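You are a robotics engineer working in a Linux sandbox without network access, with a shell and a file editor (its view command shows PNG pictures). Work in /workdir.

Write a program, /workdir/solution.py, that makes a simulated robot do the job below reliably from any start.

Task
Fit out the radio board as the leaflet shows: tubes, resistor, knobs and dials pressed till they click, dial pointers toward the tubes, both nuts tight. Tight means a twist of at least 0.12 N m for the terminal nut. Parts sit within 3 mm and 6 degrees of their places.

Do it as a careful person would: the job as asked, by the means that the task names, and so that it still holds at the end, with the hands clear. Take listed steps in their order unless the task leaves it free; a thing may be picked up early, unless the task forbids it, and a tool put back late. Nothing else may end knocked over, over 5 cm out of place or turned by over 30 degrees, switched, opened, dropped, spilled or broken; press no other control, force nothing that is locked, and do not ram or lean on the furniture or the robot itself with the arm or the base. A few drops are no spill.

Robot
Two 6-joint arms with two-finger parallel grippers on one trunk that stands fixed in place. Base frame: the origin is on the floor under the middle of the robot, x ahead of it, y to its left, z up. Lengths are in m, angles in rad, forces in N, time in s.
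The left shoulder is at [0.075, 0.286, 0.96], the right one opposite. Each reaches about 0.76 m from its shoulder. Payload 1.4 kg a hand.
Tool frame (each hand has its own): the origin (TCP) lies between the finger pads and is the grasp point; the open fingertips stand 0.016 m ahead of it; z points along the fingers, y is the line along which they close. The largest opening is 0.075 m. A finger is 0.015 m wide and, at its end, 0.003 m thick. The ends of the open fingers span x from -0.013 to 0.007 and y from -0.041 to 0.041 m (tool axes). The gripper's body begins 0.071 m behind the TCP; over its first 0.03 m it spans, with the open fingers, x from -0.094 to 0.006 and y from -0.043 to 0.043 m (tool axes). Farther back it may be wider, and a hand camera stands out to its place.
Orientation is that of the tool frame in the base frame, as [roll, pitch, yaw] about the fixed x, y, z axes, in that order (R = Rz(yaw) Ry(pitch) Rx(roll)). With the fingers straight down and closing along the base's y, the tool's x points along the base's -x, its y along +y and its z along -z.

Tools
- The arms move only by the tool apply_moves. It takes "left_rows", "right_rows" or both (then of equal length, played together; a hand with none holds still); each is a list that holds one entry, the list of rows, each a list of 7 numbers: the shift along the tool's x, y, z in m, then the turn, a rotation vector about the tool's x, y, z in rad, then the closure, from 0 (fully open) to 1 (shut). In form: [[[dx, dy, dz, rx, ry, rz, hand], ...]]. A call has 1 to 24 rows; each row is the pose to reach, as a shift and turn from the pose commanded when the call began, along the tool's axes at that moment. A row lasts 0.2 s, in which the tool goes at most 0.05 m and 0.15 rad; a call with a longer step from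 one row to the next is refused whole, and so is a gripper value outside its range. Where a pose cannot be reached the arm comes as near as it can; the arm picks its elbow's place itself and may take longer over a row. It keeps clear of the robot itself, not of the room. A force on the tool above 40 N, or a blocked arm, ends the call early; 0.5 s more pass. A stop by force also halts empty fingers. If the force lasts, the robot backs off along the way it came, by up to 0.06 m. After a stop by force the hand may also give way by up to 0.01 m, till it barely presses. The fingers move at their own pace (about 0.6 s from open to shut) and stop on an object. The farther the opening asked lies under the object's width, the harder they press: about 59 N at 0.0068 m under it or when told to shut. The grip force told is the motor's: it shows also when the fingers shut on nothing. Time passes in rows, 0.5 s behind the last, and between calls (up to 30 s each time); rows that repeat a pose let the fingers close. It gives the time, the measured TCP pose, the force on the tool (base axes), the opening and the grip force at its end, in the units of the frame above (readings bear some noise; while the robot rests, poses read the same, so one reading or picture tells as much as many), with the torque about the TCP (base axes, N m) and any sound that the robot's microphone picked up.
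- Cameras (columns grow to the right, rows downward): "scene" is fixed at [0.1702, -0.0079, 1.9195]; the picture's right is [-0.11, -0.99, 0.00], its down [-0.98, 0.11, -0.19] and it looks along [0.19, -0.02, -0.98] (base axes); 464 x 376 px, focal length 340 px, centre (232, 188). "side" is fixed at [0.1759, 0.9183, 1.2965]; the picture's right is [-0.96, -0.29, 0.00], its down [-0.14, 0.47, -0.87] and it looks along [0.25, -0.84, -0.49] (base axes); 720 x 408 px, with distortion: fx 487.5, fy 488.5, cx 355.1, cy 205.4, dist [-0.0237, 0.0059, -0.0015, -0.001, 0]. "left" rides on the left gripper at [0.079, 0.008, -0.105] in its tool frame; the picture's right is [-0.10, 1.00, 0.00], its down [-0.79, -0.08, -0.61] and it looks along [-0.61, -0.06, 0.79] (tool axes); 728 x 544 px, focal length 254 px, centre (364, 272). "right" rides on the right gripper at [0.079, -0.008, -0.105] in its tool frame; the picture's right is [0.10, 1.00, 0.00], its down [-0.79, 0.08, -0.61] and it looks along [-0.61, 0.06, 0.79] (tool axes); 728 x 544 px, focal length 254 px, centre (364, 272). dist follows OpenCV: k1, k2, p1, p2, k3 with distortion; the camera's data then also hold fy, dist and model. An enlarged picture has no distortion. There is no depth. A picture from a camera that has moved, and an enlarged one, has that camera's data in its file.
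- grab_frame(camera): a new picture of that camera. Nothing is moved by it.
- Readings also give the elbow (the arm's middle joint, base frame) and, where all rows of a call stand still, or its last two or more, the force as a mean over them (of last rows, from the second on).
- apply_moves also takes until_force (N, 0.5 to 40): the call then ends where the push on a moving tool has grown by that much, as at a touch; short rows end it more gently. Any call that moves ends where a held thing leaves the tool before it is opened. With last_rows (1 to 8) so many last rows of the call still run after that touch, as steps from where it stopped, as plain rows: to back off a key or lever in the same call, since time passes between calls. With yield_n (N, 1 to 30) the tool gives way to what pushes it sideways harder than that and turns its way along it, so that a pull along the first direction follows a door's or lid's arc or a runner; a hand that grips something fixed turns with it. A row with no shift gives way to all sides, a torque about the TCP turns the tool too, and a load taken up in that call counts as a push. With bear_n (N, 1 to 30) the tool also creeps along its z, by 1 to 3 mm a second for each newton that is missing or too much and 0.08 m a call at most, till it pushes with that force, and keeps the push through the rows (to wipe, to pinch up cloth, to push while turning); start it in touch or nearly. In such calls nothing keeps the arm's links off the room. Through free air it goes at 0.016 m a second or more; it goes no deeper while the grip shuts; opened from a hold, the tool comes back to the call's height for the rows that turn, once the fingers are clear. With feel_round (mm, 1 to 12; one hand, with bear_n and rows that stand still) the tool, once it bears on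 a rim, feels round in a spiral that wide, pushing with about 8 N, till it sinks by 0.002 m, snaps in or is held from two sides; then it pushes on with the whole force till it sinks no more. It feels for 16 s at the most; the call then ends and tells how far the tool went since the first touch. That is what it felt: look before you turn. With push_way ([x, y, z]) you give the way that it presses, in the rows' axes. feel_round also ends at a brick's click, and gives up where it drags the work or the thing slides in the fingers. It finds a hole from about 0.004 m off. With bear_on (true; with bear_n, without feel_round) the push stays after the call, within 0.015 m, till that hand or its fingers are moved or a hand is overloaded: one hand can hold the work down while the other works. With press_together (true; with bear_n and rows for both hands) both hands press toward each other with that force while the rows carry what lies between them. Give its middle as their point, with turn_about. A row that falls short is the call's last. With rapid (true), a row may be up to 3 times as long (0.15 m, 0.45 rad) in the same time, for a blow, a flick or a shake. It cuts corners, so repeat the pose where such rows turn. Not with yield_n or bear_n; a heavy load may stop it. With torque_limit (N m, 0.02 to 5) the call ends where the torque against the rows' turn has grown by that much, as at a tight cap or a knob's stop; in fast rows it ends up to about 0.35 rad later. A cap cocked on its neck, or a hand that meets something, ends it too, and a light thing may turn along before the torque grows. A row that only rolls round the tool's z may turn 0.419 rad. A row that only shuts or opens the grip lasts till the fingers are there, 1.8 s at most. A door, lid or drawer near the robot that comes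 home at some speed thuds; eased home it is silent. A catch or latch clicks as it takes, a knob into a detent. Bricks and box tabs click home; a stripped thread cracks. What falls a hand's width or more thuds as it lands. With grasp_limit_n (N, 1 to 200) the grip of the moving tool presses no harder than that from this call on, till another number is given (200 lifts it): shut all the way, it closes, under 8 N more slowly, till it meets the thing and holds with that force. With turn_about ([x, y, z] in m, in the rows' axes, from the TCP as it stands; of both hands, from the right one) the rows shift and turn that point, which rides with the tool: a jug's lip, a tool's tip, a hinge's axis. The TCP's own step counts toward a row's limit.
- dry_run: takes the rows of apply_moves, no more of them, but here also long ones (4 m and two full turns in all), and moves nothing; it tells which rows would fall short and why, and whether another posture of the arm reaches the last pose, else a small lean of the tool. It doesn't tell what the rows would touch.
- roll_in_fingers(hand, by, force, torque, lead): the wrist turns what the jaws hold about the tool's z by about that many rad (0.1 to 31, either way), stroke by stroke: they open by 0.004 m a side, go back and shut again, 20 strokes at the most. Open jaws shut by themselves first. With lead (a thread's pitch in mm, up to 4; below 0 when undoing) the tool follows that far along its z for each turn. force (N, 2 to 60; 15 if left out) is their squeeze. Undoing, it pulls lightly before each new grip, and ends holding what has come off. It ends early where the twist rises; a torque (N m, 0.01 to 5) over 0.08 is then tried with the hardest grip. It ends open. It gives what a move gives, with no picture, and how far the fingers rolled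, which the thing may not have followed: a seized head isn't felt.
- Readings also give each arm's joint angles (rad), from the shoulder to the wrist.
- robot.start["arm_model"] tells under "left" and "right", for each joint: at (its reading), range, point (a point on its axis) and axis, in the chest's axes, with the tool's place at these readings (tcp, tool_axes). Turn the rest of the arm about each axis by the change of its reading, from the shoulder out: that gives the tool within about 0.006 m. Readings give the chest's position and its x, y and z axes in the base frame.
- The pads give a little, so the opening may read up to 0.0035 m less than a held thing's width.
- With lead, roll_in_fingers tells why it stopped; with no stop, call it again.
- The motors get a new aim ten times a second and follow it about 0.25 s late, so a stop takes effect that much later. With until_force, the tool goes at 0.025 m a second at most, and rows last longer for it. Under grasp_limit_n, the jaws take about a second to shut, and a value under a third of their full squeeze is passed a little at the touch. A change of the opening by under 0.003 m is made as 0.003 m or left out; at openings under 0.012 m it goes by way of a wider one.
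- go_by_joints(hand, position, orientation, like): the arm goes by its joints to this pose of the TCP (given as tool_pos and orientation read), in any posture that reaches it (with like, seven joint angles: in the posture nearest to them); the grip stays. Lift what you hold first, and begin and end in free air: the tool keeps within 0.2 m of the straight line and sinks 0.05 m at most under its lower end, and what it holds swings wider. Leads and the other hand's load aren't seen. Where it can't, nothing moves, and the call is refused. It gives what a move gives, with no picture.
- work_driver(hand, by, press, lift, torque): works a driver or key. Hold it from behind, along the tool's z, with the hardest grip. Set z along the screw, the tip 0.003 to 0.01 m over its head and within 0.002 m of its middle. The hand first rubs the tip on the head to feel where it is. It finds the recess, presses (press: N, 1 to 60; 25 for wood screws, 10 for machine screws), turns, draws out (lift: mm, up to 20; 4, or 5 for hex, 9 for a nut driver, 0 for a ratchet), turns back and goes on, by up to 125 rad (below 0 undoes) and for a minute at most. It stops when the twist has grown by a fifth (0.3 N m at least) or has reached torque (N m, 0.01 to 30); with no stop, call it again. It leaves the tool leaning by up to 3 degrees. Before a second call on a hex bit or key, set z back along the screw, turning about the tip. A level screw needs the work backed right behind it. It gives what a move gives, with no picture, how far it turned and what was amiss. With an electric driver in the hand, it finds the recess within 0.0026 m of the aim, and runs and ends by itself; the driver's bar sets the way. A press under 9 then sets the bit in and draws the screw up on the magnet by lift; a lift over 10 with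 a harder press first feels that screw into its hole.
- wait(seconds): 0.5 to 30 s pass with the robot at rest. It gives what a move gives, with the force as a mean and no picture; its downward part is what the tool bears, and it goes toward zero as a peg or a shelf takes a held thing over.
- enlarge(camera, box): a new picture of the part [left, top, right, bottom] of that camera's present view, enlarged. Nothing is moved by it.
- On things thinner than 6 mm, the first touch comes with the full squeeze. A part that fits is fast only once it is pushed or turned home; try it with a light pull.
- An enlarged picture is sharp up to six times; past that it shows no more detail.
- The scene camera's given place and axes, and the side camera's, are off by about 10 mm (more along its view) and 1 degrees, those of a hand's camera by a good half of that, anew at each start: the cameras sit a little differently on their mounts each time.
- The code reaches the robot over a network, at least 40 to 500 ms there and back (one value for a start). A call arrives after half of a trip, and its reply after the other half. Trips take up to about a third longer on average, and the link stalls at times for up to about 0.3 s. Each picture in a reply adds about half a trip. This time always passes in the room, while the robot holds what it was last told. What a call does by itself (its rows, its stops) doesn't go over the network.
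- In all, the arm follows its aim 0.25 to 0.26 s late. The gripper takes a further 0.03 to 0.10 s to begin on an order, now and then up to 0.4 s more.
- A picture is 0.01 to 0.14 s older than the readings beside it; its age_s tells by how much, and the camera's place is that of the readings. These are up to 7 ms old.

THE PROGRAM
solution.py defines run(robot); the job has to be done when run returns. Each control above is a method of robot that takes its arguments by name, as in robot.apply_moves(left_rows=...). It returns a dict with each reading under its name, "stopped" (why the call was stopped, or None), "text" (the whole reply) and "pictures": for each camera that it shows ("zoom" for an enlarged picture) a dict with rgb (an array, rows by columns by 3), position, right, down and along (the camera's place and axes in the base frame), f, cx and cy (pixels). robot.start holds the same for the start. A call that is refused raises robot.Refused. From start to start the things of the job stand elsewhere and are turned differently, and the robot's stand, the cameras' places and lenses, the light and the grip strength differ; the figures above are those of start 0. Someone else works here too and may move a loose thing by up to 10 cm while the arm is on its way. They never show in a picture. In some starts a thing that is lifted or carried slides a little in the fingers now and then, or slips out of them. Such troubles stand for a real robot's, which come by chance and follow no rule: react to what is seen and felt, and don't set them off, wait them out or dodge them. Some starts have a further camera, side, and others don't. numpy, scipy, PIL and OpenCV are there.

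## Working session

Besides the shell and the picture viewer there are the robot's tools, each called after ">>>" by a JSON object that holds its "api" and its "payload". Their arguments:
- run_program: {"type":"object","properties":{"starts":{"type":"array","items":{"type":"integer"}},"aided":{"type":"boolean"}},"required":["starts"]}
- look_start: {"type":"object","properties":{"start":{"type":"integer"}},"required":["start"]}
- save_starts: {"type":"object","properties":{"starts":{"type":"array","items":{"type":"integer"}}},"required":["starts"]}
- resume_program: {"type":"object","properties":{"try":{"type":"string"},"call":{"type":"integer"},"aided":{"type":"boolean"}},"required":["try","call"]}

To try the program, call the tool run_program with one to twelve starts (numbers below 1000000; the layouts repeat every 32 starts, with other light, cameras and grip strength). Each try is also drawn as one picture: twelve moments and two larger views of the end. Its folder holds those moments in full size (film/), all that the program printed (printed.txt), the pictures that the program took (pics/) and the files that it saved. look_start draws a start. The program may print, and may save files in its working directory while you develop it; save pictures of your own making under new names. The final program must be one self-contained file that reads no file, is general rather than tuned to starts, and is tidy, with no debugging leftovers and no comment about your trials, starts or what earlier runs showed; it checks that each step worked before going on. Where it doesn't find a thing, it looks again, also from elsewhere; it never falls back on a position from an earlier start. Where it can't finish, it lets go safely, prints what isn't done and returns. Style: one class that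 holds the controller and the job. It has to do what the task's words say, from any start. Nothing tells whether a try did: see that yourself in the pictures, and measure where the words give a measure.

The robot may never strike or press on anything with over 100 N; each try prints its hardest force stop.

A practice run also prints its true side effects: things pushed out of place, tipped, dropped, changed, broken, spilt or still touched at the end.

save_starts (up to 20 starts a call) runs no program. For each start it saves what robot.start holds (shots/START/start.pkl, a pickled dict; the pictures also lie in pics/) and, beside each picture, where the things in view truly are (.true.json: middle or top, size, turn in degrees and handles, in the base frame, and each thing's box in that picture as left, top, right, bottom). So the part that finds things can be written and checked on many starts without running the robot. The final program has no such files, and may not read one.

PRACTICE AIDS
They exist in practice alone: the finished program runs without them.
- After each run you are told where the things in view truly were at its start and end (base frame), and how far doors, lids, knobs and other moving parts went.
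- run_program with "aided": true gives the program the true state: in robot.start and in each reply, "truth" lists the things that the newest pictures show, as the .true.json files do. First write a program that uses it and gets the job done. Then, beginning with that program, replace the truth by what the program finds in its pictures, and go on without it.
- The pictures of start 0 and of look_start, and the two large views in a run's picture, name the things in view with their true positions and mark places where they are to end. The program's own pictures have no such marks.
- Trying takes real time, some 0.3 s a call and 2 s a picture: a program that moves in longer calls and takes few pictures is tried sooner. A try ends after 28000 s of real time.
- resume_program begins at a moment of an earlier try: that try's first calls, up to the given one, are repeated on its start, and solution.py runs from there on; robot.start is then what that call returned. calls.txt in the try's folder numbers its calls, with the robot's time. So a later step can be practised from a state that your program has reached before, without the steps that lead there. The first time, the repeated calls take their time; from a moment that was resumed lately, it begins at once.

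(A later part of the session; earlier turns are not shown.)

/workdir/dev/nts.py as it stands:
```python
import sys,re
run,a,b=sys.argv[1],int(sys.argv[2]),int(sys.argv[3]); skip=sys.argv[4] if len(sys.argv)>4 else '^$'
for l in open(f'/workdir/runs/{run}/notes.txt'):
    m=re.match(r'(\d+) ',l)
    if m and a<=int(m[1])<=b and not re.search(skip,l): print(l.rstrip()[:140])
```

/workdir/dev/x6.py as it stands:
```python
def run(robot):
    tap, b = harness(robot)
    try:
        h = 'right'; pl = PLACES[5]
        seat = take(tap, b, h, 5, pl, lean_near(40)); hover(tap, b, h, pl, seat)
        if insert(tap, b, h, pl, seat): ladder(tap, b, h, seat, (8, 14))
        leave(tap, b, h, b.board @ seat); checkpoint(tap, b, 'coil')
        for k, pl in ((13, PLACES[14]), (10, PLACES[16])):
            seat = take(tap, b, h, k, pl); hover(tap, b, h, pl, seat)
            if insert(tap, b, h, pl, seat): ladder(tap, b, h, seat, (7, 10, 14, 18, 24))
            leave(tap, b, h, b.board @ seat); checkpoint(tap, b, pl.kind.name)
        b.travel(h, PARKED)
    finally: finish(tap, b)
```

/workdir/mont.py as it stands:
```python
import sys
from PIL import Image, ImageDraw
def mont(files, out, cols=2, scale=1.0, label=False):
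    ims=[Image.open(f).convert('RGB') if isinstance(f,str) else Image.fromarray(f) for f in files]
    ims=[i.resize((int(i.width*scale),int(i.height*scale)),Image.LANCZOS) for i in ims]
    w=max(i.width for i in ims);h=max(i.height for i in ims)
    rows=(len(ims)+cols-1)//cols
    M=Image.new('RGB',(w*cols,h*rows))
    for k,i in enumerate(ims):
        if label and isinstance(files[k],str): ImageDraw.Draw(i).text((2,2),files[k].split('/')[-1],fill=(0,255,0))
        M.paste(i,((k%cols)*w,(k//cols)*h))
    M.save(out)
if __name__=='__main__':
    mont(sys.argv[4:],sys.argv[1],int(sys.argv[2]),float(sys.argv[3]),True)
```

```bash
cd /workdir && python dev/nts.py 040_start187 0 110 'sight|  board|  held' | head -40; ls runs/040_start187 | head -30; cat dev/lib2.py; cat tmp/x6.py | head -30
```

```text
39 scene (0.78 [26.3 13.6 12.0 0.2 -0.8 -1.6])
68 found green coil ([668.0 -194.7 768.0])
68 found red coil ([496.3 -437.0 768.0])
68 found blue coil ([426.0 -496.1 768.0])
68 found amber tube ([527.7 260.4 789.9])
68 found can ([411.9 363.6 772.6] [358.9 226.9 772.6])
68 found dial ([429.7 -365.0 751.9] [332.2 361.5 752.0])
68 found silvered tube ([525.6 326.2 789.9] [710.2 415.5 758.1] [475.7 478.5 758.0] [378.5 599.8 758.2])
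68 found knob ([328.2 -126.4 749.7] [337.3 -558.7 749.8])
68 found nut ([561.8 -509.9 746.5] [756.3 -213.4 746.5])
68 found resistor ([711.3 -332.4 745.0])
70 board way [0.0 0.0 0.0] [483.5 -57.1 -97.4]
70 cpu 78.18
71 watch ()
71 == 0 (silvered tube) t 150.80
73 examine left (0.76) 1.00 [0.4 2.0 -0.3] 1.00
73 plan l:(1400 0.01) r:(0 99.00) direct (0.01 left)
73 grasp left lean 44 to -62 cam 44 tilt 0
77   see 0.68 45.00 [-7.2 -1.5 2.1] [0.0 0.0 0.0]
79   see 0.67 15.00 [1.4 0.3 -1.9] [0.0 1.0 0.0]
81   see 0.71 0.00 [1.1 -0.3 -2.2] [0.0 1.0 0.0]
83   see 0.70 0.00 [0.4 1.7 -2.1] [0.6 0.8 -1.0]
85   see 0.70 0.00 [1.5 -0.2 0.3] [0.2 1.2 -1.1]
86 gripped 36.70
88 destination 0.00
88 insert lean 45 to -23 cam 45 tilt -0
92  align [0.8 -5.2 -5.2] [-0.7 -0.7 -0.0]
94  align [0.0 0.5 -0.3] [0.2 0.1 -0.0]
97  probe [0.6 2.4 7.1] (0.00 -0.70 0.70) 4
99  press (0 0 -13) None (-0.30 -0.60 0.60) stop
101  press (0 0 -19) snap (-0.20 0.50 0.40) stop
105 cpu 79.99
107 watch ()
107 == 1 (silvered tube) t 196.10
109 examine left (0.85 0.42) 1.00 [2.1 -0.3 -0.0] 1.00
109 plan l:(1460 1.36) r:(0 99.00) direct (9.47 left)
109 detour (2.55 left) 0.00
109 grasp left lean 42 to 21 cam 42 tilt 0
calls.txt
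ck_105.pkl
ck_168.pkl
ck_240.pkl
ck_70.pkl
film
film.png
log.pkl
notes.txt
pics
printed.txt
solution.py
import glob
exec(''.join(open(f).read() for f in sorted(glob.glob('/workdir/src/[a-y]_*.py')))); exec(open('/workdir/dev/tap.py').read())
def qof(r,h):
    q,m=r[h+'_joint angles'],-SIDE[h]; return np.array([m*q[0],q[1],q[3],q[4],m*(q[5]-np.pi/2),m*q[6]])
def told(r,h):
    T=shift(*r[h+'_tool_pos']); T[:3,:3]=Rotation.from_euler('xyz',r[h+'_orientation']).as_matrix(); return T
def commands(D):
    cmd={}
    for e in D['log']:
        r,kw=e['reply'],e['kw']
        if e['name']=='go_by_joints':
            T=shift(*kw['position']); T[:3,:3]=Rotation.from_euler('xyz',kw['orientation']).as_matrix(); cmd[kw['hand']]=T
        if e['name']=='apply_moves':
            h='left' if 'left_rows' in kw else 'right'
            rows=cmd[h]@to_pose(np.array(kw[h+'_rows'][0])[:,:6]); cmd[h]=rows[-1]
            yield e,h,rows
def loadlog(n): return pickle.load(open(f'/workdir/runs/{n}/log.pkl','rb'))
import json,sys
from PIL import Image
sys.path.insert(0,'/workdir')
from mont import mont
def runview(D,run,n,mask=False):
    r=[v for v in D['views'] if v['n']==n][0]; e=[e for e in D['log'] if e['n']==n][0]; p=list(e['pics'].values())[0]
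    im=np.array(Image.open(e['file']).convert('RGB')); T=tool_pose(r['hand'],r['angles'],r['errors'])
    v=SimpleNamespace(smoothed={},hand=r['hand'],angles=r['angles'],n=n,tool=T,grasp=r.get('grasp'),width=r['width'],pose=r['pose'].copy(),focal=p['f'],centre=np.array([p['cx'],p['cy']]),image=np.sqrt(im.astype(np.float32)/255+.01),clear=np.zeros(im.shape[:2],np.uint8),rgb=im,rec=r)
    v.clear[3:-3,3:-3]=255
    if mask:
        for c in finger_corners(r['width'])+[BODY]: hide(v,carry(T,c))
    return v
def draw(v,E,pose,im=None,col=(0,255,0),r=6):
    if im is None: im=v.rgb.copy()
    for u in project(v,carry(pose,E[:,:3])): cv2.circle(im,tuple((u*8).clip(-1e5,1e5).astype(int).tolist()),r,col,-1,cv2.LINE_AA,3)
    return im
def bright(im,g=.6): return (255*(im/255.)**g).astype(np.uint8)
def nextgrasp(D,n): return [v for v in D['views'] if v['n']>n][0]['grasp']
def loadlog(run):
    d=f'/workdir/runs/{run}';D=pickle.load(open(d+'/log.pkl','rb'))
    F=sorted((f for f in glob.glob(d+'/pics/*.png') if not f.split('/')[-1].startswith('000')),key=lambda f:int(f.split('/')[-1].split('_')[0]))
    P=[e for e in D['log'] if e['pics']]
    for e,f in zip(P,F[len(F)-len(P):]): e['file']=f
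    D['by']={e['n']:e for e in D['log']}; D['notes']=open(d+'/notes.txt').read().split('\n'); return D
import glob,json,re,numpy as np
def truth(k):
    T={}
    for f in glob.glob(f'/workdir/shots/{k}/**/*.true.json',recursive=True):
        t=json.load(open(f)); t=t if isinstance(t,list) else t.get('things',t)
        for x in t:
            if 'centre' in x: T[(x['name'],tuple(x['centre']))]=x
    return list(T.values())
if __name__=='__main__':
    print(sorted({x['name'] for k in range(20) for x in truth(k)}))
    for d in sorted(glob.glob('/workdir/runs/03[134]_start*')):
        k=int(d.split('start')[1])%32; T=truth(k); L=open(d+'/notes.txt').read().split('\n'); F=[l for l in L if ' found ' in l][:10]; out=[]
        for l in F:
            name=l.split(' found ')[1].split(' (')[0]
            for p in re.findall(r'\[(.*?)\]',l):
                p=np.array(p.split(),float)/1e3; key=name.split()[-1]
                C=[x for x in T if key in x['name'] and 'rack' not in x['name']]
                if not C: continue
                e=min((np.array(x['centre'])-p for x in C),key=np.linalg.norm)
                if np.linalg.norm(e[:2])>.03 or abs(e[2])>.012: out.append(f'{name} {(p*1e3).round()} {(e*1e3).round()}')
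        print(d[-3:],k,*[o for o in out if not o.startswith('nut')],sep=' | ')
```

```bash
cd /workdir && cat src/b_search.py
```

```text
# Searching the table. Tints are differences from the wood in brightness, red over green and blue over green.
TINT = np.float32([(0.12, 0.12, 0.12), (1, -1, 0), (0, -1, 1)])
TINTS = {"dark": (-0.16, -0.08, 0.1), "grey": (0, -0.09, 0.11), "pale": (0.1, -0.08, 0.06),
         "green": (-0.07, -0.42, -0.13), "red": (-0.09, 0.45, 0.04), "blue": (-0.05, -0.24, 0.38),
         "copper": (-0.12, 0.32, -0.4), "amber": (0.02, 0.12, -0.26), "yellow": (0, -0.02, -0.25)}
WARMTH = {"amber tube": (0.42, 2), "silvered tube": (-1, 0.3)}
GLASS = np.array(grid(np.linspace(-10, 10, 5), np.linspace(-10, 10, 5), np.linspace(45, 75, 7))).T * MM
RACKS = ((125, 195, 14), (52, 185, 10), (36, 56, 12))
AROUND = np.array([turn(Z, 2.4 * k) @ shift(6.5 * MM * k ** 0.5) @ turn(Z, np.pi * k + 0.3 * (k % 3 - 1) - 2.4 * k)
                   for k in range(1, 13)])
LEAFLET = turn(Y, 30 * DEG) @ shift(0.2), 0.2, 0.212, 0, 0.3


def overhead(views, height, feature):
    """Mean over the views of a feature of their colours, mapped at a height over the table."""
    total, weights = 0, 0.3
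    for view in views:
        pixels = map_pixels(view, TABLE + height)
        nearness = np.float32(0.4 / length(MAP - view.pose[:3, 3])) ** 3
        weight = nearness * (cv2.erode(sample(view.clear, pixels), np.ones((5, 5))) == 255)
        total = total + weight * feature(view, np.log(sample(blur(view.image, 0.7), pixels) + 1e-3))
        weights = weights + weight
    return total / weights


def slopes(views, height, channels, faint):
    """Map of the way, as a complex number, in which a mix of the colour channels rises."""
    def feature(_, colours):
        along, across = np.gradient(blur(colours @ np.float32(channels), 0.8))
        return (along + 1j * across) / np.sqrt(along ** 2 + across ** 2 + faint ** 2)
    return overhead(views, height, feature)


def spot_outline(slope, edges, yaws, allowed):
    """Pose on the table at which the slope rises most clearly across all these edges, and how clearly."""
    inward = 1j * (edges[:, 3] + 1j * edges[:, 4])

    def terms_at(yaw):
        rises = {way: (slope * np.complex64(np.exp(-1j * yaw) / way)).real for way in set(inward)}
        return [(rises[way], *edge[:2]) for way, edge in zip(inward, edges)]
    return match(terms_at, np.multiply(yaws, DEG), allowed, 1)[0]


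def spot_furniture(views, board):
    """Obstacles for the wall and the leaflet, those for the racks, and a map of the table's top."""
    def straight(span):
        return outline_edges([(0, span / 2, 0), (0, -span / 2, 0)], SHINY, 40)[:40]

    ground, raised = (slopes(views, height, (0, 0.5, 0.5), 0.02) for height in (0, 0.01))
    square = np.arange(-3, 3.1, 0.5)
    _, front = spot_outline(ground, straight(1000), square, (abs(MAP_Y - 0.07) < CELL) & (MAP_X < board[0, 3]))
    _, wall = spot_outline(slopes(views, 0, (-1, 0, 1), 0.01), straight(450), square - 90,
                           (abs(MAP_X - 0.6) < CELL) & (MAP_Y < -0.4))
    _, leaflet = spot_outline(ground, straight(420), range(-25, 25), MAP_X > board[0, 3] + 0.1)
    blocks = [block(wall @ shift(0.495), 0.5, 1, 0, 1), block(leaflet @ LEAFLET[0], *LEAFLET[1:])]
    table = (carry(invert(front), MAP)[..., 0] > 0) & (MAP_X < 0.83)
    for width, span, height in RACKS:
        free = table & (room_on_map(blocks + [place_block(board, BOARD_BLOCKS[0])]) > 0.4 * width * MM)
        corners = np.array([(1, 1, 0), (-1, 1, 0), (-1, -1, 0), (1, -1, 0)]) * (width / 2, span / 2, 0)
        clarity, rack = spot_outline(raised, outline_edges(corners, SHINY, 6), range(-90, 90, 3), free)
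        if clarity > 0.5:
            blocks.append(block(rack, width / 2 * MM, span / 2 * MM, 0, height * MM))
    return blocks[:2], blocks[2:], table


def gap_to(blocks, points):
    """Distance from points to these obstacles alone, up to 0.05."""
    return distance_to([place_block(shift(z=0.05), item) for item in blocks], points + (0, 0, 0.05))


def room_on_map(blocks):
    return gap_to(blocks, MAP + (0, 0, 5 * MM))


def wood_map(view, table, blocks):
    """The tint of the bare table around each cell in this view, and its usual tint."""
    spots = MAP[::2, ::2]
    pixels = project(view, spots)
    bare = table[::2, ::2] & (sample(view.clear, pixels) == 255)
    for share in (0.01, 0.05, 0.15, 0.4):
        bare &= distance_to(blocks, spots + share * (view.pose[:3, 3] - spots)) > 0
    tints = np.log(sample(view.image, pixels) + 1e-3) @ TINT.T
    # A chequer fills the rest: it leaves a median alone.
    chequer = 255 * (np.indices(bare.shape).sum(0) % 2)[..., None]
    coded = np.where(bare[..., None], np.clip(tints * 250 + 128, 0, 255), chequer).astype(np.uint8)
    median = np.float32(cv2.medianBlur(coded, 25))
    known = np.float32((median % 255 > 0).all(-1)) + 1e-6
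    wood = (blur(median * known[..., None], 2) / blur(known, 2)[..., None] - 127.5) / 250
    return cv2.resize(wood, MAP_X.shape[::-1]), np.median(tints[bare], 0) if bare.any() else 0.0


def tint_maps(views, height):
    """For each tint, a map of how much the views agree that it is there at this height."""
    known = np.float32(list(TINTS.values()))

    def feature(view, colours):
        tints = colours @ TINT.T - view.wood
        # Glare pales the wood, and with it the difference in hue between wood and part.
        paled = (view.usual - view.wood) * np.float32((0, 1, 1))
        along = (tints @ known.T + (tints * paled).sum(-1, keepdims=True)) / np.sqrt(
            (known ** 2).sum(1) + 2 * paled @ known.T + (paled ** 2).sum(-1, keepdims=True) + 1e-6)
        alike = np.maximum(along, 0) / np.sqrt((tints ** 2).sum(-1, keepdims=True) + 0.035 ** 2)
        too_blue = np.clip((tints[..., 2:] - known[:, 2]) / 0.06 - 1.2, 0, 1) * (known[:, 2] > 0.05) * (known[:, 2] < 0.2)
        return np.moveaxis(np.float32(alike ** 8 * (1 - too_blue)), -1, 0)
    return dict(zip(TINTS, overhead(views, height, feature)))


def spot_parts(maps, kind_of_part, rest, room, count):
    """Likely places of a part that rests in this way, judged by its tints alone: scores and poses to try."""
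    terms, cells, bare = [], kind_of_part.radius / CELL, np.float32(room > 10 * MM)
    for along, names in kind_of_part.looks:
        x, y, z, _ = rest @ (0, 0, along * MM, 1)
        level = maps[min(maps, key=lambda height: abs(height - z))]
        inside, around = np.minimum(sum(level[name] for name in names.split()), 1), np.minimum(sum(level.values()), 1)
        around = blur(around * bare, 1.8 * cells) / (blur(bare, 1.8 * cells) + 0.05)
        terms.append((blur(inside * bare, 0.45 * cells) - 0.6 * around, x, y))
    yaws = [0.0] if is_upright(rest) else np.arange(0, 360, 10) * DEG
    ends = np.linspace(0, 2 * np.pi, 1 if is_upright(rest) else 8 if kind_of_part.extras else 2, endpoint=False)
    return [(score, pose @ turn(Z, ends) @ rest)
            for score, pose in match(lambda _: terms, yaws, room > 0.6 * kind_of_part.radius, count) if score > 0.02]


def best_views(views, kind_of_part, pose):
    corners = corners_of(kind_of_part, pose)
    return sorted((view for view in views if (sample(view.clear, project(view, corners)[None]) == 255).sum() > 4),
                  key=lambda view: length(eye_in(view, pose)) / view.focal)[:3]


def off_colour(views, kind_of_part, pose):
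    """By how much a tube's glass is too warm or too cold in colour for its kind; their shapes are all alike."""
    views = best_views(views, kind_of_part, pose)
    if not views or kind_of_part.name not in WARMTH:
        return 0.0
    colours = np.hstack([sample(view.image, project(view, carry(pose, GLASS))[None]) for view in views])
    warmth = np.median(np.log(colours + 1e-3) @ (1, 0, -1))
    return min(abs(warmth - np.clip(warmth, *WARMTH[kind_of_part.name])), 0.3)


def check_part(views, kind_of_part, pose):
    """Fit a part's outline in the views that show it best: the share of its edges that were found, and its pose."""
    views, share = best_views(views, kind_of_part, pose), 0.0
    for spread, reaches in ((10, (14, 9, 5, 3)), (5, (8, 4, 2))):
        if views:
            prior = resting(kind_of_part, pose, spread, 0.3, 0.2, 1.5 * spread)
            fits = [fit_edges([view], lambda eye: solid_edges(kind_of_part.solid, eye, np.array(SHINY), 1.5 * MM),
                              pose, prior, reaches, 0.5 * MM) for view in views]
            steps = [to_step(invert(pose) @ settle_spin(kind_of_part, fit.pose, pose)) for fit in fits]
            shares = np.array([fit.share for fit in fits])
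            pose, share = pose @ to_pose(np.average(steps, 0, shares ** 6 + 1e-12)), shares.mean()
        if share < 0.3:
            break
    return share, pose


def search_parts(views, maps, kind_of_part, table, taken, doubt, count, least):
    """The most convincing poses of so many parts of a kind, or of fewer if no more have the least merit."""
    leads, chosen, taken = [], [], list(taken)

    def is_wanted(pose):
        room = gap_to(taken, carry(pose, kind_of_part.balls[:, :3]))
        return len(chosen) < count and (room > 0.6 * kind_of_part.balls[:, 3]).all()

    def choose(needed):
        for merit, _, pose in sorted(leads, key=first_of, reverse=True):
            if merit > needed and is_wanted(pose):
                chosen.append(pose)
                taken.extend(blocks_of(kind_of_part, pose))

    def judge(score, guesses):
        share, pose = max((check_part(views, kind_of_part, guess) for guess in guesses), key=first_of)
        against = doubt.flat[length(MAP - middle_of(kind_of_part, pose)).argmin()] + off_colour(views, kind_of_part, pose)
        leads.append((share + min(score, 0.3) - against, score, pose))
        choose(0.95)

    for rest in kind_of_part.rests:
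        for score, guesses in spot_parts(maps, kind_of_part, rest, room_on_map(taken) * table, 4 * count + 14):
            if len(chosen) < count:
                judge(score, guesses)
    choose(0.8)
    # Tints alone can miss a shiny part by its whole width, so the best leads left are tried all round.
    for _, score, pose in [lead for lead in sorted(leads, key=first_of, reverse=True) if is_wanted(lead[2])][:16]:
        middle = shift(*middle_of(kind_of_part, pose))
        if is_wanted(pose):
            judge(score, middle @ AROUND @ invert(middle) @ pose)
    choose(least)
    return chosen


def compare_views(before, after):
    """Images of how much has changed in a fixed view, and of how much of that stands out from the ground now."""
    old, new, near = blur(before.image, 0.7), blur(after.image, 0.7), np.ones((3, 3))
    old = old * np.median(new / old, (0, 1))
    change = length(np.maximum(np.maximum(new - cv2.dilate(old, near), cv2.erode(old, near) - new), 0))
    change = np.minimum(change, 0.15) * np.where(after.clear == 255, np.float32(1), 0.3)
    return change, np.minimum(change, length(new - cv2.medianBlur(np.uint8(new * 250), 31) / np.float32(250)))


def change_on(view, change, part):
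    """Mean change over a part's outline."""
    spokes = 0.7 * np.vstack([np.eye(3), -np.eye(3)])
    points = part.kind.balls[:, None, :3] + part.kind.balls[:, None, 3:] * spokes
    return sample(change, project(view, carry(part.pose, points))).mean()


def spot_arrivals(arrivals, kind_of_part):
    """Up to three points, clearest first, at which a map shows something new of about a part's size."""
    size = max(kind_of_part.radius, kind_of_part.height / 2)
    level, points = blur(arrivals, 0.3 * size / CELL), []
    while level.max() > 0.004 and len(points) < 3:
        points.append(MAP[np.unravel_index(level.argmax(), level.shape)])
        level = level * (length(MAP - points[-1]) > size + 0.025)
    return points


def overlap(kind_of_part, poses, things):
    """How deep the core of a part at these poses lies in other things."""
    core = np.minimum(kind_of_part.balls[:, 3], kind_of_part.height / 4)
    return (core - gap_to(things, carry(poses, kind_of_part.balls[:, :3]))).max(-1)


def find_pose(views, kind_of_part, point, things, racks):
    """Share and pose of a part that lies anyhow near a point: on the table, on other things or against them."""
    def edges_for(eye):
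        return solid_edges(kind_of_part.solid, eye, np.array(SHINY), max(kind_of_part.radius / 7, 1.5 * MM))

    def merit(fit):
        return fit.count - 0.4 * fit.sought if overlap(kind_of_part, fit.pose, things) < 3 * MM else -np.inf

    def narrow(poses, *stages):
        fits = []
        for spreads, reaches, kept in stages:
            fits = sorted((fit_edges(views, edges_for, pose, resting(kind_of_part, pose, *spreads), reaches, 0.7 * MM)
                           for pose in poses), key=merit, reverse=True)[:kept]
            poses = [fit.pose for fit in fits]
        return fits

    def scatter(rests, radius):
        count = 1 + int(4 * (radius / (15 * MM)) ** 2)
        spots = radius * np.sqrt(np.arange(count) / count) * np.exp(2.4j * np.arange(count)) + point[0] + 1j * point[1]
        return [shift(spot.real, spot.imag, TABLE) @ turn(Z, yaw + k) @ rest for k, spot in enumerate(spots) for rest in rests
                for yaw in np.linspace(0, 2 * np.pi, max(1, round(11 * length(rest[:2, 2]))), endpoint=False)]

    def is_borne(pose):
        return (gap_to(things + racks, carry(pose, kind_of_part.balls[:, :3])) - kind_of_part.balls[:, 3]).min() < 4 * MM

    rests = [*laid(kind_of_part, kind_of_part.tilts[:, 0]), *kind_of_part.rests[2:]]
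    level = narrow(scatter(rests, 12 * MM + 0.35 * kind_of_part.height),
                   ((10, 0.5, 0.3, 14), (14, 8), 30), ((5, 1, 0.4, 8), (7, 4), 8), ((3, 1, 0.4, 5), (4, 2), 1))
    stacks = [shift(z=np.arange(20) * 3 * MM) @ pose for pose in scatter(laid(kind_of_part, np.arange(0, 181, 30) * DEG), 16 * MM)]
    raised = [stack[np.argmax(overlap(kind_of_part, stack, things + racks) < 0)] for stack in stacks]
    leaning = narrow(filter(is_borne, raised),
                     ((10, 6, 12, 12), (14, 8), 50), ((5, 4, 8, 8), (7, 4), 20), ((3, 3, 5, 5), (4, 2), 10))
    options = [(merit(fit) + 0.04 * fit.sought, fit) for fit in level] + [(merit(fit), fit) for fit in leaning if is_borne(fit.pose)]
    score, fit = max(options, key=first_of)
    return fit.share * np.isfinite(score), fit.pose
```

View /workdir/runs/040_start187/film.png

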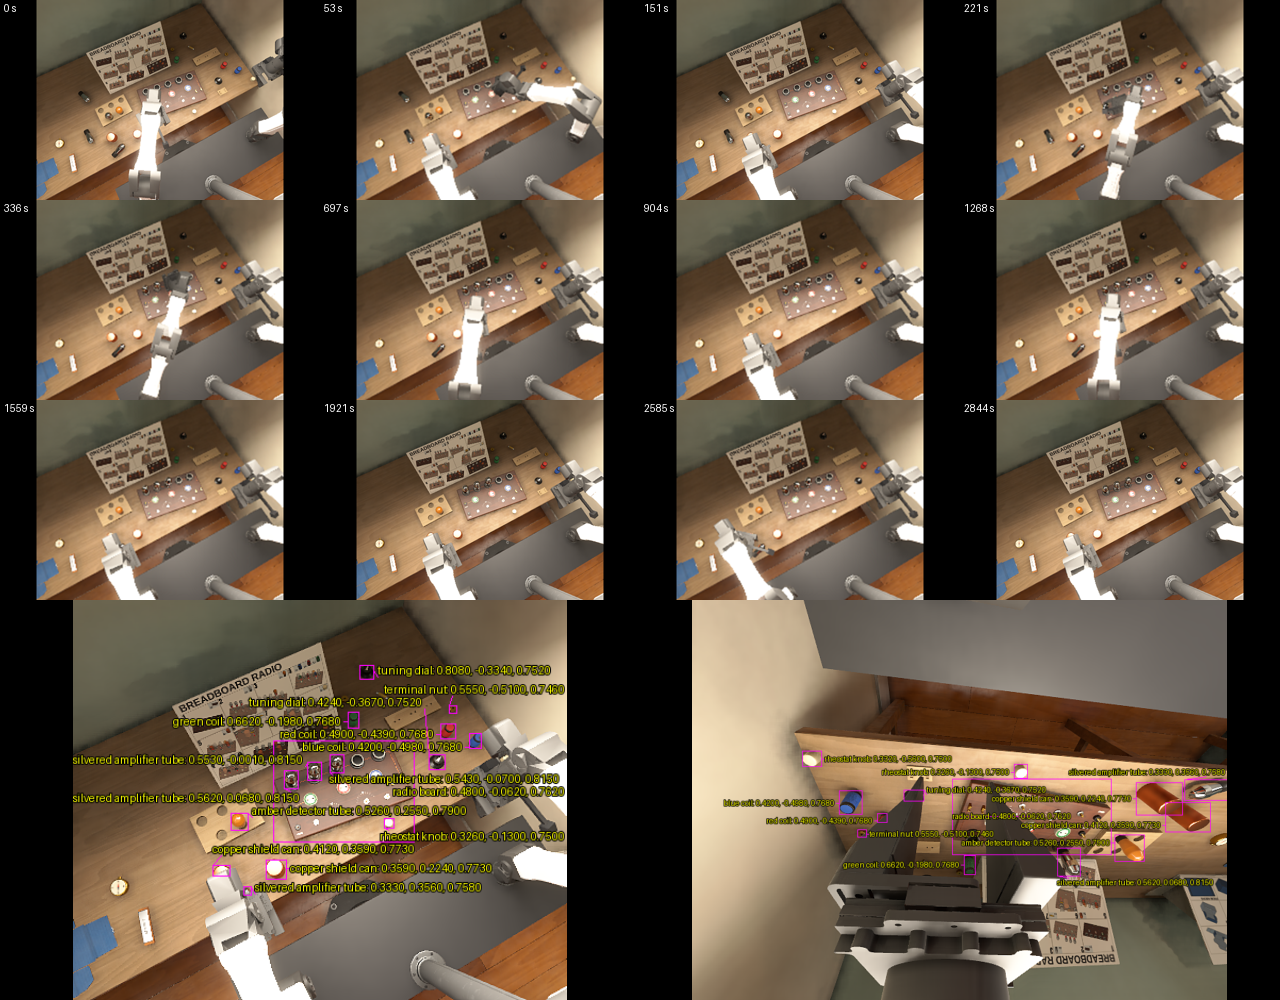

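```bash
cd /workdir && python dev/nts.py 040_start190 60 72 'sight|  board|  held' | head -20; python dev/nts.py 040_start190 960 1102 'sight|  board|  held' | head -70
```

```text
67 found green coil ([665.8 -370.8 768.0])
67 found red coil ([360.6 -411.2 768.0])
67 found blue coil ([586.9 -154.7 768.1])
67 found amber tube ([605.0 217.0 758.2])
67 found can ([515.6 530.3 772.5] [675.7 367.7 772.6])
67 found dial ([668.4 -235.7 751.9] [568.6 -462.7 752.0])
67 found silvered tube ([551.0 388.7 785.0] [333.0 467.3 758.1] [353.3 331.1 758.0] [777.5 335.2 758.1])
67 found knob ([585.8 -8.8 749.8] [385.1 -309.7 749.8])
67 found nut ([473.2 -261.0 746.5] [362.0 -217.0 746.5])
67 found resistor ([471.5 -347.7 745.0])
69 board way [0.0 0.0 0.0] [417.6 25.1 -90.6]
69 cpu 59.08
70 watch ()
70 == 0 (silvered tube) t 150.10
72 examine left (0.56) 1.00 [3.5 1.5 0.2] 1.00
960  press (0 0 -19) snap (0.20 1.80 18.30) None
963 cpu 141.40
965 watch ()
965 == 16 (dial) t 1588.50
967 examine right (0.85) 14.47 [-0.5 -0.1 2.1] 1.00
967 plan l:(0 99.00) r:(0 99.00) direct (inf left)
967 detour (inf left) 0.38
967 drag inf left lean 57 to -51 cam 0 tilt -57 [-27.4 57.9 0.0]
967 drag inf left lean 41 to -58 cam 0 tilt -41 [-46.3 67.7 0.0]
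967 !! dial: it is out of reach
970 seated [-0.3 0.5 1.1 0.6 0.4 0.0] 0.89
973 seated [0.3 -0.2 -2.0 -0.8 0.7 0.0] 0.85
975 seated [0.9 -0.4 -3.1 0.1 0.4 -0.0] 0.88
977 watch ()
977 arrivals ([815.0 557.5 740.0] [415.0 585.0 740.0] [340.0 567.5 740.0])
979 examine right (0.93) 15.07 [-0.2 -0.4 0.5] 1.00
981 examine right (0.93) 17.92 [-0.3 0.2 0.1] 1.00
981 plan l:(0 99.00) r:(0 99.00) direct (inf left)
981 detour (inf left) 0.44
981 drag inf left lean 36 to 177 cam 36 tilt -0 [48.3 -9.6 0.0]
981 drag inf left lean 49 to -91 cam 49 tilt -0 [-22.4 43.9 0.0]
981 !! dial: it is out of reach
984 seated [-0.2 0.4 1.1 0.1 0.7 0.1] 0.88
986 seated [-1.4 -0.3 -2.4 -0.3 -0.4 -0.0] 0.84
988 seated [-1.1 0.9 -2.2 -0.9 -0.2 -0.0] 0.86
990 watch ()
990 arrivals ([255.0 -417.5 740.0] [280.0 -367.5 740.0] [817.5 522.5 740.0])
997 identify [255.0 -417.5 740.0] 0.25 ([260.4 -436.5 757.3] 116.15)
1004 identify [280.0 -367.5 740.0] 0.17 ([254.0 -373.3 751.4] 179.97)
1013 identify [817.5 522.5 740.0] 0.06 ([812.1 551.5 757.8] 116.01)
1021 identify [567.6 -463.0 740.0] 0.87 ([566.6 -462.1 754.8] 0.13)
1023 examine right (0.91) 14.15 [1.5 1.2 0.1] 1.00
1025 examine right (0.91) 16.09 [-0.3 -1.5 -0.1] 1.00
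1025 plan l:(0 99.00) r:(0 99.00) direct (inf left)
1025 detour (inf left) 0.46
1025 drag inf left lean 65 to -48 cam 0 tilt 65 [-67.7 46.7 0.0]
1025 drag inf left lean 43 to -35 cam 0 tilt -43 [-24.4 54.0 0.0]
1025 !! dial: it is out of reach
1028 seated [-0.2 0.5 0.9 0.2 -0.8 -0.3] 0.86
1030 seated [0.5 0.1 -2.3 -0.5 0.5 0.0] 0.85
1032 seated [0.4 1.3 -2.9 -0.3 0.5 0.0] 0.85
1034 watch ()
1034 arrivals ([535.0 -535.0 740.0] [652.5 717.5 740.0] [257.5 -420.0 740.0])
1034 identify [535.0 -535.0 740.0] 0 False
1041 identify [652.5 717.5 740.0] 0.06 ([627.3 678.1 757.1] 116.01)
1049 identify [257.5 -420.0 740.0] 0.21 ([230.9 -418.8 757.5] 115.96)
1055 identify [567.8 -462.4 740.0] 0.83 ([567.2 -461.7 755.5] 0.18)
1057 examine right (0.89) 13.16 [0.7 0.7 -0.6] 1.00
1059 examine right (0.90) 14.45 [-0.2 -1.8 -0.2] 1.00
1059 plan l:(0 99.00) r:(0 99.00) direct (inf left)
1059 detour (inf left) 0.44
1059 drag inf left lean 62 to -50 cam 62 tilt 0 [-32.5 49.4 0.0]
1059 drag inf left lean 60 to -49 cam 60 tilt 0 [-63.4 19.2 0.0]
1059 !! dial: it is out of reach
1062 seated [-0.3 0.2 1.3 0.4 0.0 -0.0] 0.90
1064 seated [0.1 0.1 -2.9 -0.7 0.0 0.0] 0.92
1067 seated [-1.7 0.9 -2.0 -0.4 -0.4 -0.0] 0.83
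1069 watch ()
1069 arrivals ([405.0 -417.5 740.0] [435.0 -352.5 740.0] [305.0 430.0 740.0])
1076 identify [405.0 -417.5 740.0] 0.25 ([445.6 -432.8 758.3] 116.04)
1082 identify [435.0 -352.5 740.0] 0.17 ([420.2 -380.8 757.0] 116.00)
1090 identify [305.0 430.0 740.0] 0.07 ([320.0 402.9 757.2] 116.02)
1097 identify [567.7 -462.8 740.0] 0.92 ([567.5 -462.5 754.9] 0.12)
1099 examine right (0.88) 15.38 [0.4 2.0 -0.5] 1.00
1101 examine right (0.90) 14.91 [-0.6 -2.7 0.2] 1.00
1101 plan l:(0 99.00) r:(0 99.00) direct (inf left)
1101 detour (inf left) 0.44
1101 drag inf left lean 47 to -46 cam 0 tilt 47 [-14.5 42.2 0.0]
1101 drag inf left lean 67 to -59 cam 0 tilt 67 [-37.8 23.1 0.0]
1101 !! dial: it is out of reach
```

```bash
cd /workdir && python dev/nts.py 040_start181 60 1310 'sight|  board|  held|  see|align|destination|gripped|arrivals|probe|press' | cut -c1-110 | head -230
```

```text
64 found green coil ([638.6 -211.4 755.0])
64 found red coil ([452.3 -60.8 768.0])
64 found blue coil ([703.5 -248.1 768.0])
64 found amber tube ([539.2 -280.8 758.3])
64 found can ([476.5 116.9 772.7] [470.7 196.0 772.7])
64 found dial ([451.2 -164.7 751.8] [498.2 365.4 752.0])
64 found silvered tube ([499.6 277.9 758.1] [391.4 172.9 758.0] [437.9 337.4 785.0] [793.3 274.7 758.1])
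64 found knob ([401.8 83.6 749.8] [582.8 302.2 749.8])
64 found nut ([415.9 -414.9 746.5] [729.8 -358.4 746.5])
64 found resistor ([592.6 -517.4 745.0])
66 board way [-82.8 0.0 0.0] [622.5 20.6 92.7]
68 examine left (0.77 0.48) 1.00 [-5.2 1.0 -0.4] 1.00
68 plan l:(2096 0.13) r:(1860 0.70) direct (inf)
68 detour (0.32 left) 0.00
68 grasp left lean 30 to 52 cam -30 tilt -1
88 down 0.00 lean 56 to -45 cam 56 tilt -1 0.00
90 examine left (0.92) 5.05 [-2.0 6.3 -1.3] 1.00
90 plan l:(1299 0.00) r:(1544 0.00) direct (inf)
90 detour (8.02 left) 2.37
90 grasp left lean 27 to -48 cam 27 tilt 0
107 down 0.00 lean 27 to 0 cam 27 tilt -1 0.00
109 examine left (0.90) 1.00 [1.3 4.0 -1.1] 1.00
109 plan l:(1243 0.01) r:(784 0.01) direct (inf)
109 detour (0.01 right) 0.01
109 grasp right lean 39 to 69 cam 39 tilt -0
129 down 0.00 lean 39 to 22 cam 39 tilt 0 0.00
132 examine left (0.89) 1.00 [-1.7 3.7 -0.9] 1.00
132 plan l:(1428 0.00) r:(2267 0.02) direct (inf)
132 detour (0.01 left) 0.00
132 grasp left lean 25 to -33 cam 25 tilt 0
149 down 0.00 lean 25 to 0 cam 25 tilt -0 0.00
152 examine right (0.89) 22.20 [2.7 0.8 -0.8] 1.00
152 plan l:(853 1.11) r:(1825 0.52) direct (inf)
152 detour (6.39 right) 5.44
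152 grasp right lean 2 to -112 cam -2 tilt 0
169 down 0.00 lean 2 to 148 cam -2 tilt 0 0.00
169 slide 2.23 left [-82.8 0.0 0.0] lean 32 to -26 cam 32 tilt 0 [2.8 69.1 26.3]
174 socket 36.50
176 slid (18.60 -5.80 -0.90) [-2.0 1.5 1.4 0.1 -0.5 -0.5] 36.00
186 examine right (0.80) 1.00 [-3.2 -1.2 -0.3] 1.00
189 examine left (0.58) 1.02 [4.2 6.0 4.0] 1.00
191 examine left (0.86) 1.02 [-0.9 -2.1 -0.5] 1.00
193 examine left (0.87) 1.73 [3.7 -3.3 -2.1] 1.00
196 examine right (0.78) 1.00 [0.5 -4.4 -1.1] 1.00
199 examine left (0.85) 1.00 [4.3 2.1 0.2] 1.00
201 examine left (0.91) 13.55 [2.5 2.8 -0.9] 1.00
201 watch ()
201 board way [-19.4 0.0 0.0] [550.7 21.8 96.2]
203 examine left (0.89) 1.00 [2.7 5.2 -0.1] 1.00
203 plan l:(2180 0.92) r:(2009 0.91) direct (inf)
203 detour (2.67 right) 1.22
203 grasp right lean 16 to -0 cam 16 tilt -0
223 down 0.00 lean 16 to 36 cam 16 tilt 0 0.00
223 slide 2.36 left [-19.4 0.0 0.0] lean 26 to -5 cam 26 tilt 0 [0.9 68.7 26.9]
228 socket 36.20
229 slid (17.20 -2.30 0.10) [-0.9 -0.5 2.3 0.9 -0.1 -0.1] 36.20
239 examine right (0.93) 1.00 [0.8 -3.6 0.0] 1.00
239 watch ()
239 board way [-9.4 0.0 0.0] [540.2 21.6 96.4]
239 slide 2.38 left [-9.4 0.0 0.0] lean 24 to -14 cam 24 tilt 0 [1.5 68.1 27.1]
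244 socket 36.70
245 slid (17.40 -3.20 0.50) [1.2 1.0 1.7 0.3 0.8 -0.6] 36.50
253 watch ()
253 board way [-7.5 0.0 0.0] [538.4 21.5 96.3]
253 shut in knob
255 examine left (0.52) 1.00 [2.1 3.8 -0.0] 1.00
257 examine left (0.49) 1.00 [0.2 -4.0 -0.0] 1.00
259 examine left (0.50) 1.00 [-1.1 -1.0 -0.0] 1.00
261 watch ()
261 identify [572.5 -572.5 740.0] 0 False
261 identify [535.0 -575.0 740.0] 0 False
269 identify [797.5 -302.5 740.0] 0.20 ([786.5 -274.8 752.7] 90.01)
277 identify [584.1 301.0 740.0] 0.64 ([581.3 302.0 756.1] 46.98)
283 identify [581.3 302.0 756.1] 0.67 ([580.6 303.0 758.3] 48.25)
283 plan l:(575 2.37) r:(0 99.00) direct (inf)
283 detour (4.23 left) 1.40
283 grasp left lean 18 to -56 cam -18 tilt -4
300 !! knob: the fingers did not close on it properly
305 examine left (0.68 0.48) 1.00 [-6.2 -2.7 -0.1] 1.00
305 watch ()
307 examine left (0.31 0.19) 1.00 [1.7 -2.7 0.0] 1.00
309 examine left (0.34 0.29) 1.00 [-5.4 1.2 0.0] 0.98
315 identify [560.0 225.0 740.0] 0.38 ([558.7 215.6 791.9] 66.73)
321 identify [625.0 210.0 740.0] 0.36 ([609.5 224.3 770.0] 52.15)
327 identify [607.5 287.5 740.0] 0.30 ([591.7 272.1 758.8] 45.60)
333 identify [580.6 303.0 740.0] 0.32 ([555.5 297.3 760.3] 53.42)
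339 found knob ([716.0 -31.8 749.8])
342 examine right (0.05) 1.00 [-1.7 8.6 -0.0] 1.00
349 identify [716.0 -31.8 749.8] 0.27 ([730.0 -36.8 751.2] 89.99)
378 found knob ([583.1 706.2 749.7])
381 examine left (0.54) 1.00 [6.3 -0.8 0.0] 1.00
384 examine left (0.49) 1.00 [0.3 -1.2 0.0] 1.00
386 examine left (0.46) 1.00 [0.4 -0.2 0.0] 1.00
392 identify [583.1 706.2 749.7] 0.35 ([591.5 693.9 753.7] 90.03)
422 found knob ([753.7 -244.0 749.8])
424 examine right (0.36) 1.00 [-17.7 -2.4 0.0] 1.00
427 examine right (0.34) 1.00 [-14.0 -3.2 -0.0] 1.00
435 identify [753.7 -244.0 749.8] 0.45 ([759.8 -240.5 772.7] 94.87)
442 identify [759.8 -240.5 772.7] 0.44 ([766.8 -242.1 763.4] 81.86)
449 identify [766.8 -242.1 763.4] 0.47 ([763.7 -235.6 761.8] 78.98)
479 found knob ([754.4 -243.8 749.7])
481 examine right (0.42) 1.00 [17.0 13.9 0.0] 1.00
484 examine right (0.40) 1.00 [17.6 13.6 -0.0] 1.00
491 identify [754.4 -243.8 749.7] 0.46 ([764.0 -235.1 757.4] 72.78)
498 identify [764.0 -235.1 757.4] 0.55 ([762.6 -218.1 766.4] 76.75)
505 identify [762.6 -218.1 766.4] 0.53 ([762.8 -213.7 767.1] 51.72)
505 !! knob: it is not to be found
509 examine left (0.74 0.37) 1.00 [2.4 23.9 0.1] 0.99
511 examine left (0.23) 1.00 [-4.1 9.4 -0.0] 1.00
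511 watch (can)
517 identify [512.5 455.0 740.0] 0.33 ([494.2 472.4 751.8] 89.95)
523 identify [490.0 507.5 740.0] 0.31 ([474.6 510.2 752.6] 90.01)
529 identify [475.0 457.5 740.0] 0.32 ([478.3 444.1 752.6] 90.01)
537 identify [754.4 -243.8 740.0] 0.41 ([759.8 -235.2 753.4] 90.00)
544 found knob ()
574 found knob ([818.9 254.7 749.8])
577 examine left (0.34) 1.00 [-15.8 14.3 -0.0] 1.00
580 examine left (0.48) 1.00 [-14.2 16.5 0.0] 1.00
582 examine left (0.47) 1.00 [0.2 1.0 0.0] 1.00
589 identify [818.9 254.7 749.8] 0.46 ([810.0 240.3 751.7] 122.94)
596 identify [810.0 240.3 751.7] 0.38 ([811.6 242.8 753.9] 90.04)
625 found knob ([818.5 250.5 749.7])
628 examine left (0.37) 1.00 [-8.3 -0.4 0.0] 1.00
631 examine left (0.40) 1.00 [-15.3 7.4 0.0] 1.00
639 identify [818.5 250.5 749.7] 0.45 ([782.3 241.7 786.3] 97.75)
646 identify [782.3 241.7 786.3] 0.52 ([781.3 261.6 784.7] 50.51)
653 identify [781.3 261.6 784.7] 0.52 ([774.4 261.9 780.1] 16.34)
682 found knob ([431.3 664.9 749.7])
685 examine left (0.52) 1.00 [-21.4 11.5 0.0] 1.00
687 examine left (0.53) 1.00 [3.2 -2.3 0.0] 1.00
689 examine left (0.53) 1.00 [-0.3 -2.2 0.0] 1.00
695 identify [431.3 664.9 749.7] 0.57 ([411.9 672.0 753.6] 89.97)
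701 identify [411.9 672.0 753.6] 0.57 ([413.8 671.4 755.2] 90.05)
707 identify [512.5 455.0 740.0] 0.35 ([534.3 422.3 766.2] 90.07)
713 identify [492.5 510.0 740.0] 0.36 ([521.7 505.3 761.9] 89.83)
719 identify [487.5 245.0 740.0] 0.34 ([483.7 224.8 799.6] 129.74)
725 identify [471.8 459.6 740.0] 0.34 ([458.0 450.2 764.6] 90.09)
731 found can ([404.8 516.1 773.1])
733 examine left (0.92) 1.00 [-0.7 -1.1 0.5] 1.00
733 cpu 558.88
737 examine left (0.38) 1.00 [-10.5 14.8 0.2] 1.00
739 examine left (0.38) 1.00 [-10.7 10.9 0.1] 1.00
741 examine left (0.80) 1.00 [-1.6 0.7 0.1] 1.00
743 examine left (0.40) 1.00 [-2.5 -5.4 -0.1] 1.00
745 examine left (0.38) 1.00 [-11.5 19.0 0.0] 1.00
745 watch (red coil dial)
751 identify [525.0 425.0 740.0] 0.38 ([503.4 435.8 763.3] 179.77)
757 identify [460.0 452.5 740.0] 0.37 ([442.2 459.1 768.4] 179.90)
763 identify [447.5 535.0 740.0] 0.39 ([422.8 537.2 829.3] 150.88)
769 identify [397.0 458.1 740.0] 0.73 ([396.1 464.2 754.7] 90.22)
771 examine left (0.71) 14.89 [-2.1 1.2 2.9] 1.00
777 identify [525.0 425.0 740.0] 0.37 ([515.0 420.2 758.2] 116.01)
783 identify [460.0 452.5 740.0] 0.44 ([436.4 454.1 767.0] 168.67)
789 identify [447.5 537.5 740.0] 0.59 ([436.7 545.0 825.3] 119.98)
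795 identify [498.2 365.4 740.0] 0.53 ([491.9 364.5 756.0] 116.01)
801 identify [436.7 545.0 825.3] 0.57 ([401.8 554.3 818.9] 129.41)
807 identify [401.8 554.3 818.9] 0.46 ([407.5 553.4 820.9] 58.45)
813 identify [491.9 364.5 756.0] 0.54 ([473.7 351.2 758.8] 115.91)
820 identify [473.7 351.2 758.8] 0.56 ([488.2 355.2 756.2] 115.96)
826 identify [436.4 454.1 767.0] 0.48 ([430.0 447.2 774.2] 51.96)
832 identify [430.0 447.2 774.2] 0.45 ([434.9 454.4 753.2] 179.92)
840 found dial ([506.5 -219.9 752.0])
843 examine right (0.12) 1.00 [2.4 29.2 0.0] 1.00
849 identify [506.5 -219.9 752.0] 0.26 ([495.4 -196.9 757.7] 115.89)
879 found dial ([413.9 -158.2 751.9])
881 examine right (0.23) 1.00 [8.2 -10.0 0.0] 1.00
889 identify [413.9 -158.2 751.9] 0.34 ([403.9 -153.5 781.6] 88.55)
919 found dial ([488.7 364.4 752.0])
922 examine left (0.48) 1.00 [-1.4 3.2 -0.0] 1.00
924 examine left (0.42) 1.00 [-0.9 -1.8 0.0] 1.00
930 identify [488.7 364.4 752.0] 0.55 ([474.9 346.7 758.5] 115.99)
936 identify [474.9 346.7 758.5] 0.56 ([473.0 356.8 757.6] 116.01)
942 identify [473.0 356.8 757.6] 0.56 ([489.9 355.2 757.3] 115.96)
971 found dial ([437.8 -189.6 751.9])
973 examine right (0.19) 1.00 [2.9 9.9 0.0] 1.00
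979 identify [437.8 -189.6 751.9] 0.37 ([417.4 -199.2 765.9] 84.54)
979 == 0 (silvered tube) t 2310.10
982 examine left (0.71 0.46) 1.00 [-0.4 -1.4 0.1] 1.00
982 plan l:(1905 0.16) r:(0 99.00) direct (inf left)
982 detour (1.72 left) 0.00
982 grasp left lean 11 to 116 cam -6 tilt 9
1001 down 86.00 lean 10 to -39 cam -6 tilt -8 0.00
1003 examine left (0.55 0.50) 1.00 [-8.2 -4.2 -0.0] 0.99
1005 examine left (0.47 0.46) 1.00 [-0.2 -0.2 -0.0] 1.00
1007 examine left (0.45 0.43) 1.00 [-5.5 0.4 0.0] 0.98
1011 examine left (0.43) 1.00 [9.9 25.3 -0.1] 1.00
1013 examine left (0.42) 1.00 [13.0 17.4 -0.1] 1.00
1015 examine left (0.79) 1.00 [1.5 1.3 0.6] 1.00
1015 watch (silvered tube)
1021 identify [407.5 335.0 740.0] 0.76 ([444.9 352.6 755.3] 85.87)
1027 identify [497.5 420.0 740.0] 0.44 ([513.9 404.8 758.7] 86.14)
1033 identify [507.5 350.0 740.0] 0.49 ([502.3 382.5 756.9] 85.88)
1039 identify [487.5 282.5 740.0] 0.29 ([482.5 327.1 785.4] 0.10)
1045 identify [437.9 337.4 740.0] 0.45 ([426.3 348.8 802.4] 66.25)
1051 identify [502.3 382.5 756.9] 0.49 ([497.1 383.1 789.7] 48.94)
1057 identify [497.1 383.1 789.7] 0.48 ([497.2 382.7 785.8] 143.48)
1063 identify [426.3 348.8 802.4] 0.46 ([438.0 349.1 807.9] 122.21)
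1069 identify [438.0 349.1 807.9] 0.48 ([458.6 356.8 818.9] 36.67)
1075 identify [513.9 404.8 758.7] 0.44 ([507.2 406.5 785.4] 0.13)
1081 identify [507.2 406.5 785.4] 0.42 ([505.1 415.7 760.4] 86.18)
1088 found silvered tube ([758.6 176.3 790.0])
1090 examine left (0.23) 1.00 [15.9 2.3 0.0] 1.00
1097 identify [758.6 176.3 790.0] 0.45 ([766.2 191.1 802.9] 134.62)
1104 identify [766.2 191.1 802.9] 0.40 ([770.5 173.5 822.6] 122.25)
1133 found silvered tube ([759.1 47.4 785.0])
1136 examine left (0.26) 1.00 [17.2 -11.4 0.0] 1.00
1143 identify [759.1 47.4 785.0] 0.46 ([759.1 62.8 813.2] 140.23)
1150 identify [759.1 62.8 813.2] 0.45 ([761.2 67.4 824.7] 120.96)
1159 identify [761.2 67.4 824.7] 0.47 ([759.3 71.8 808.1] 147.97)
1188 found silvered tube ([732.8 273.9 785.0])
1191 examine left (0.21) 1.00 [3.9 2.1 -0.0] 1.00
1198 identify [732.8 273.9 785.0] 0.28 ([726.9 229.3 784.6] 0.10)
1227 found silvered tube ([728.9 -185.6 758.2])
1229 examine right (0.38 0.33) 1.00 [0.5 -18.0 0.0] 1.00
1232 examine right (0.31 0.30) 1.00 [-1.1 13.0 0.0] 1.00
1238 identify [728.9 -185.6 758.2] 0.42 ([736.2 -208.0 797.9] 62.46)
1238 plan l:(1830 0.13) r:(0 99.00) direct (1.01 left)
1238 grasp left lean 12 to -149 cam -11 tilt -3
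1256 insert lean 74 to -10 cam 74 tilt -1
1274 cpu 1308.86
1276 watch ()
1276 == 1 (silvered tube) t 3207.10
1278 examine right (0.78) 1.00 [0.3 -0.4 -0.2] 1.00
1278 plan l:(821 0.00) r:(1845 0.00) direct (0.00 left)
1278 grasp left lean 44 to -64 cam 44 tilt 0
1291 insert lean 43 to -76 cam 43 tilt -1
1307 cpu 1310.94
1309 watch ()
1309 == 2 (silvered tube) t 3249.80
1310 watch ()
```

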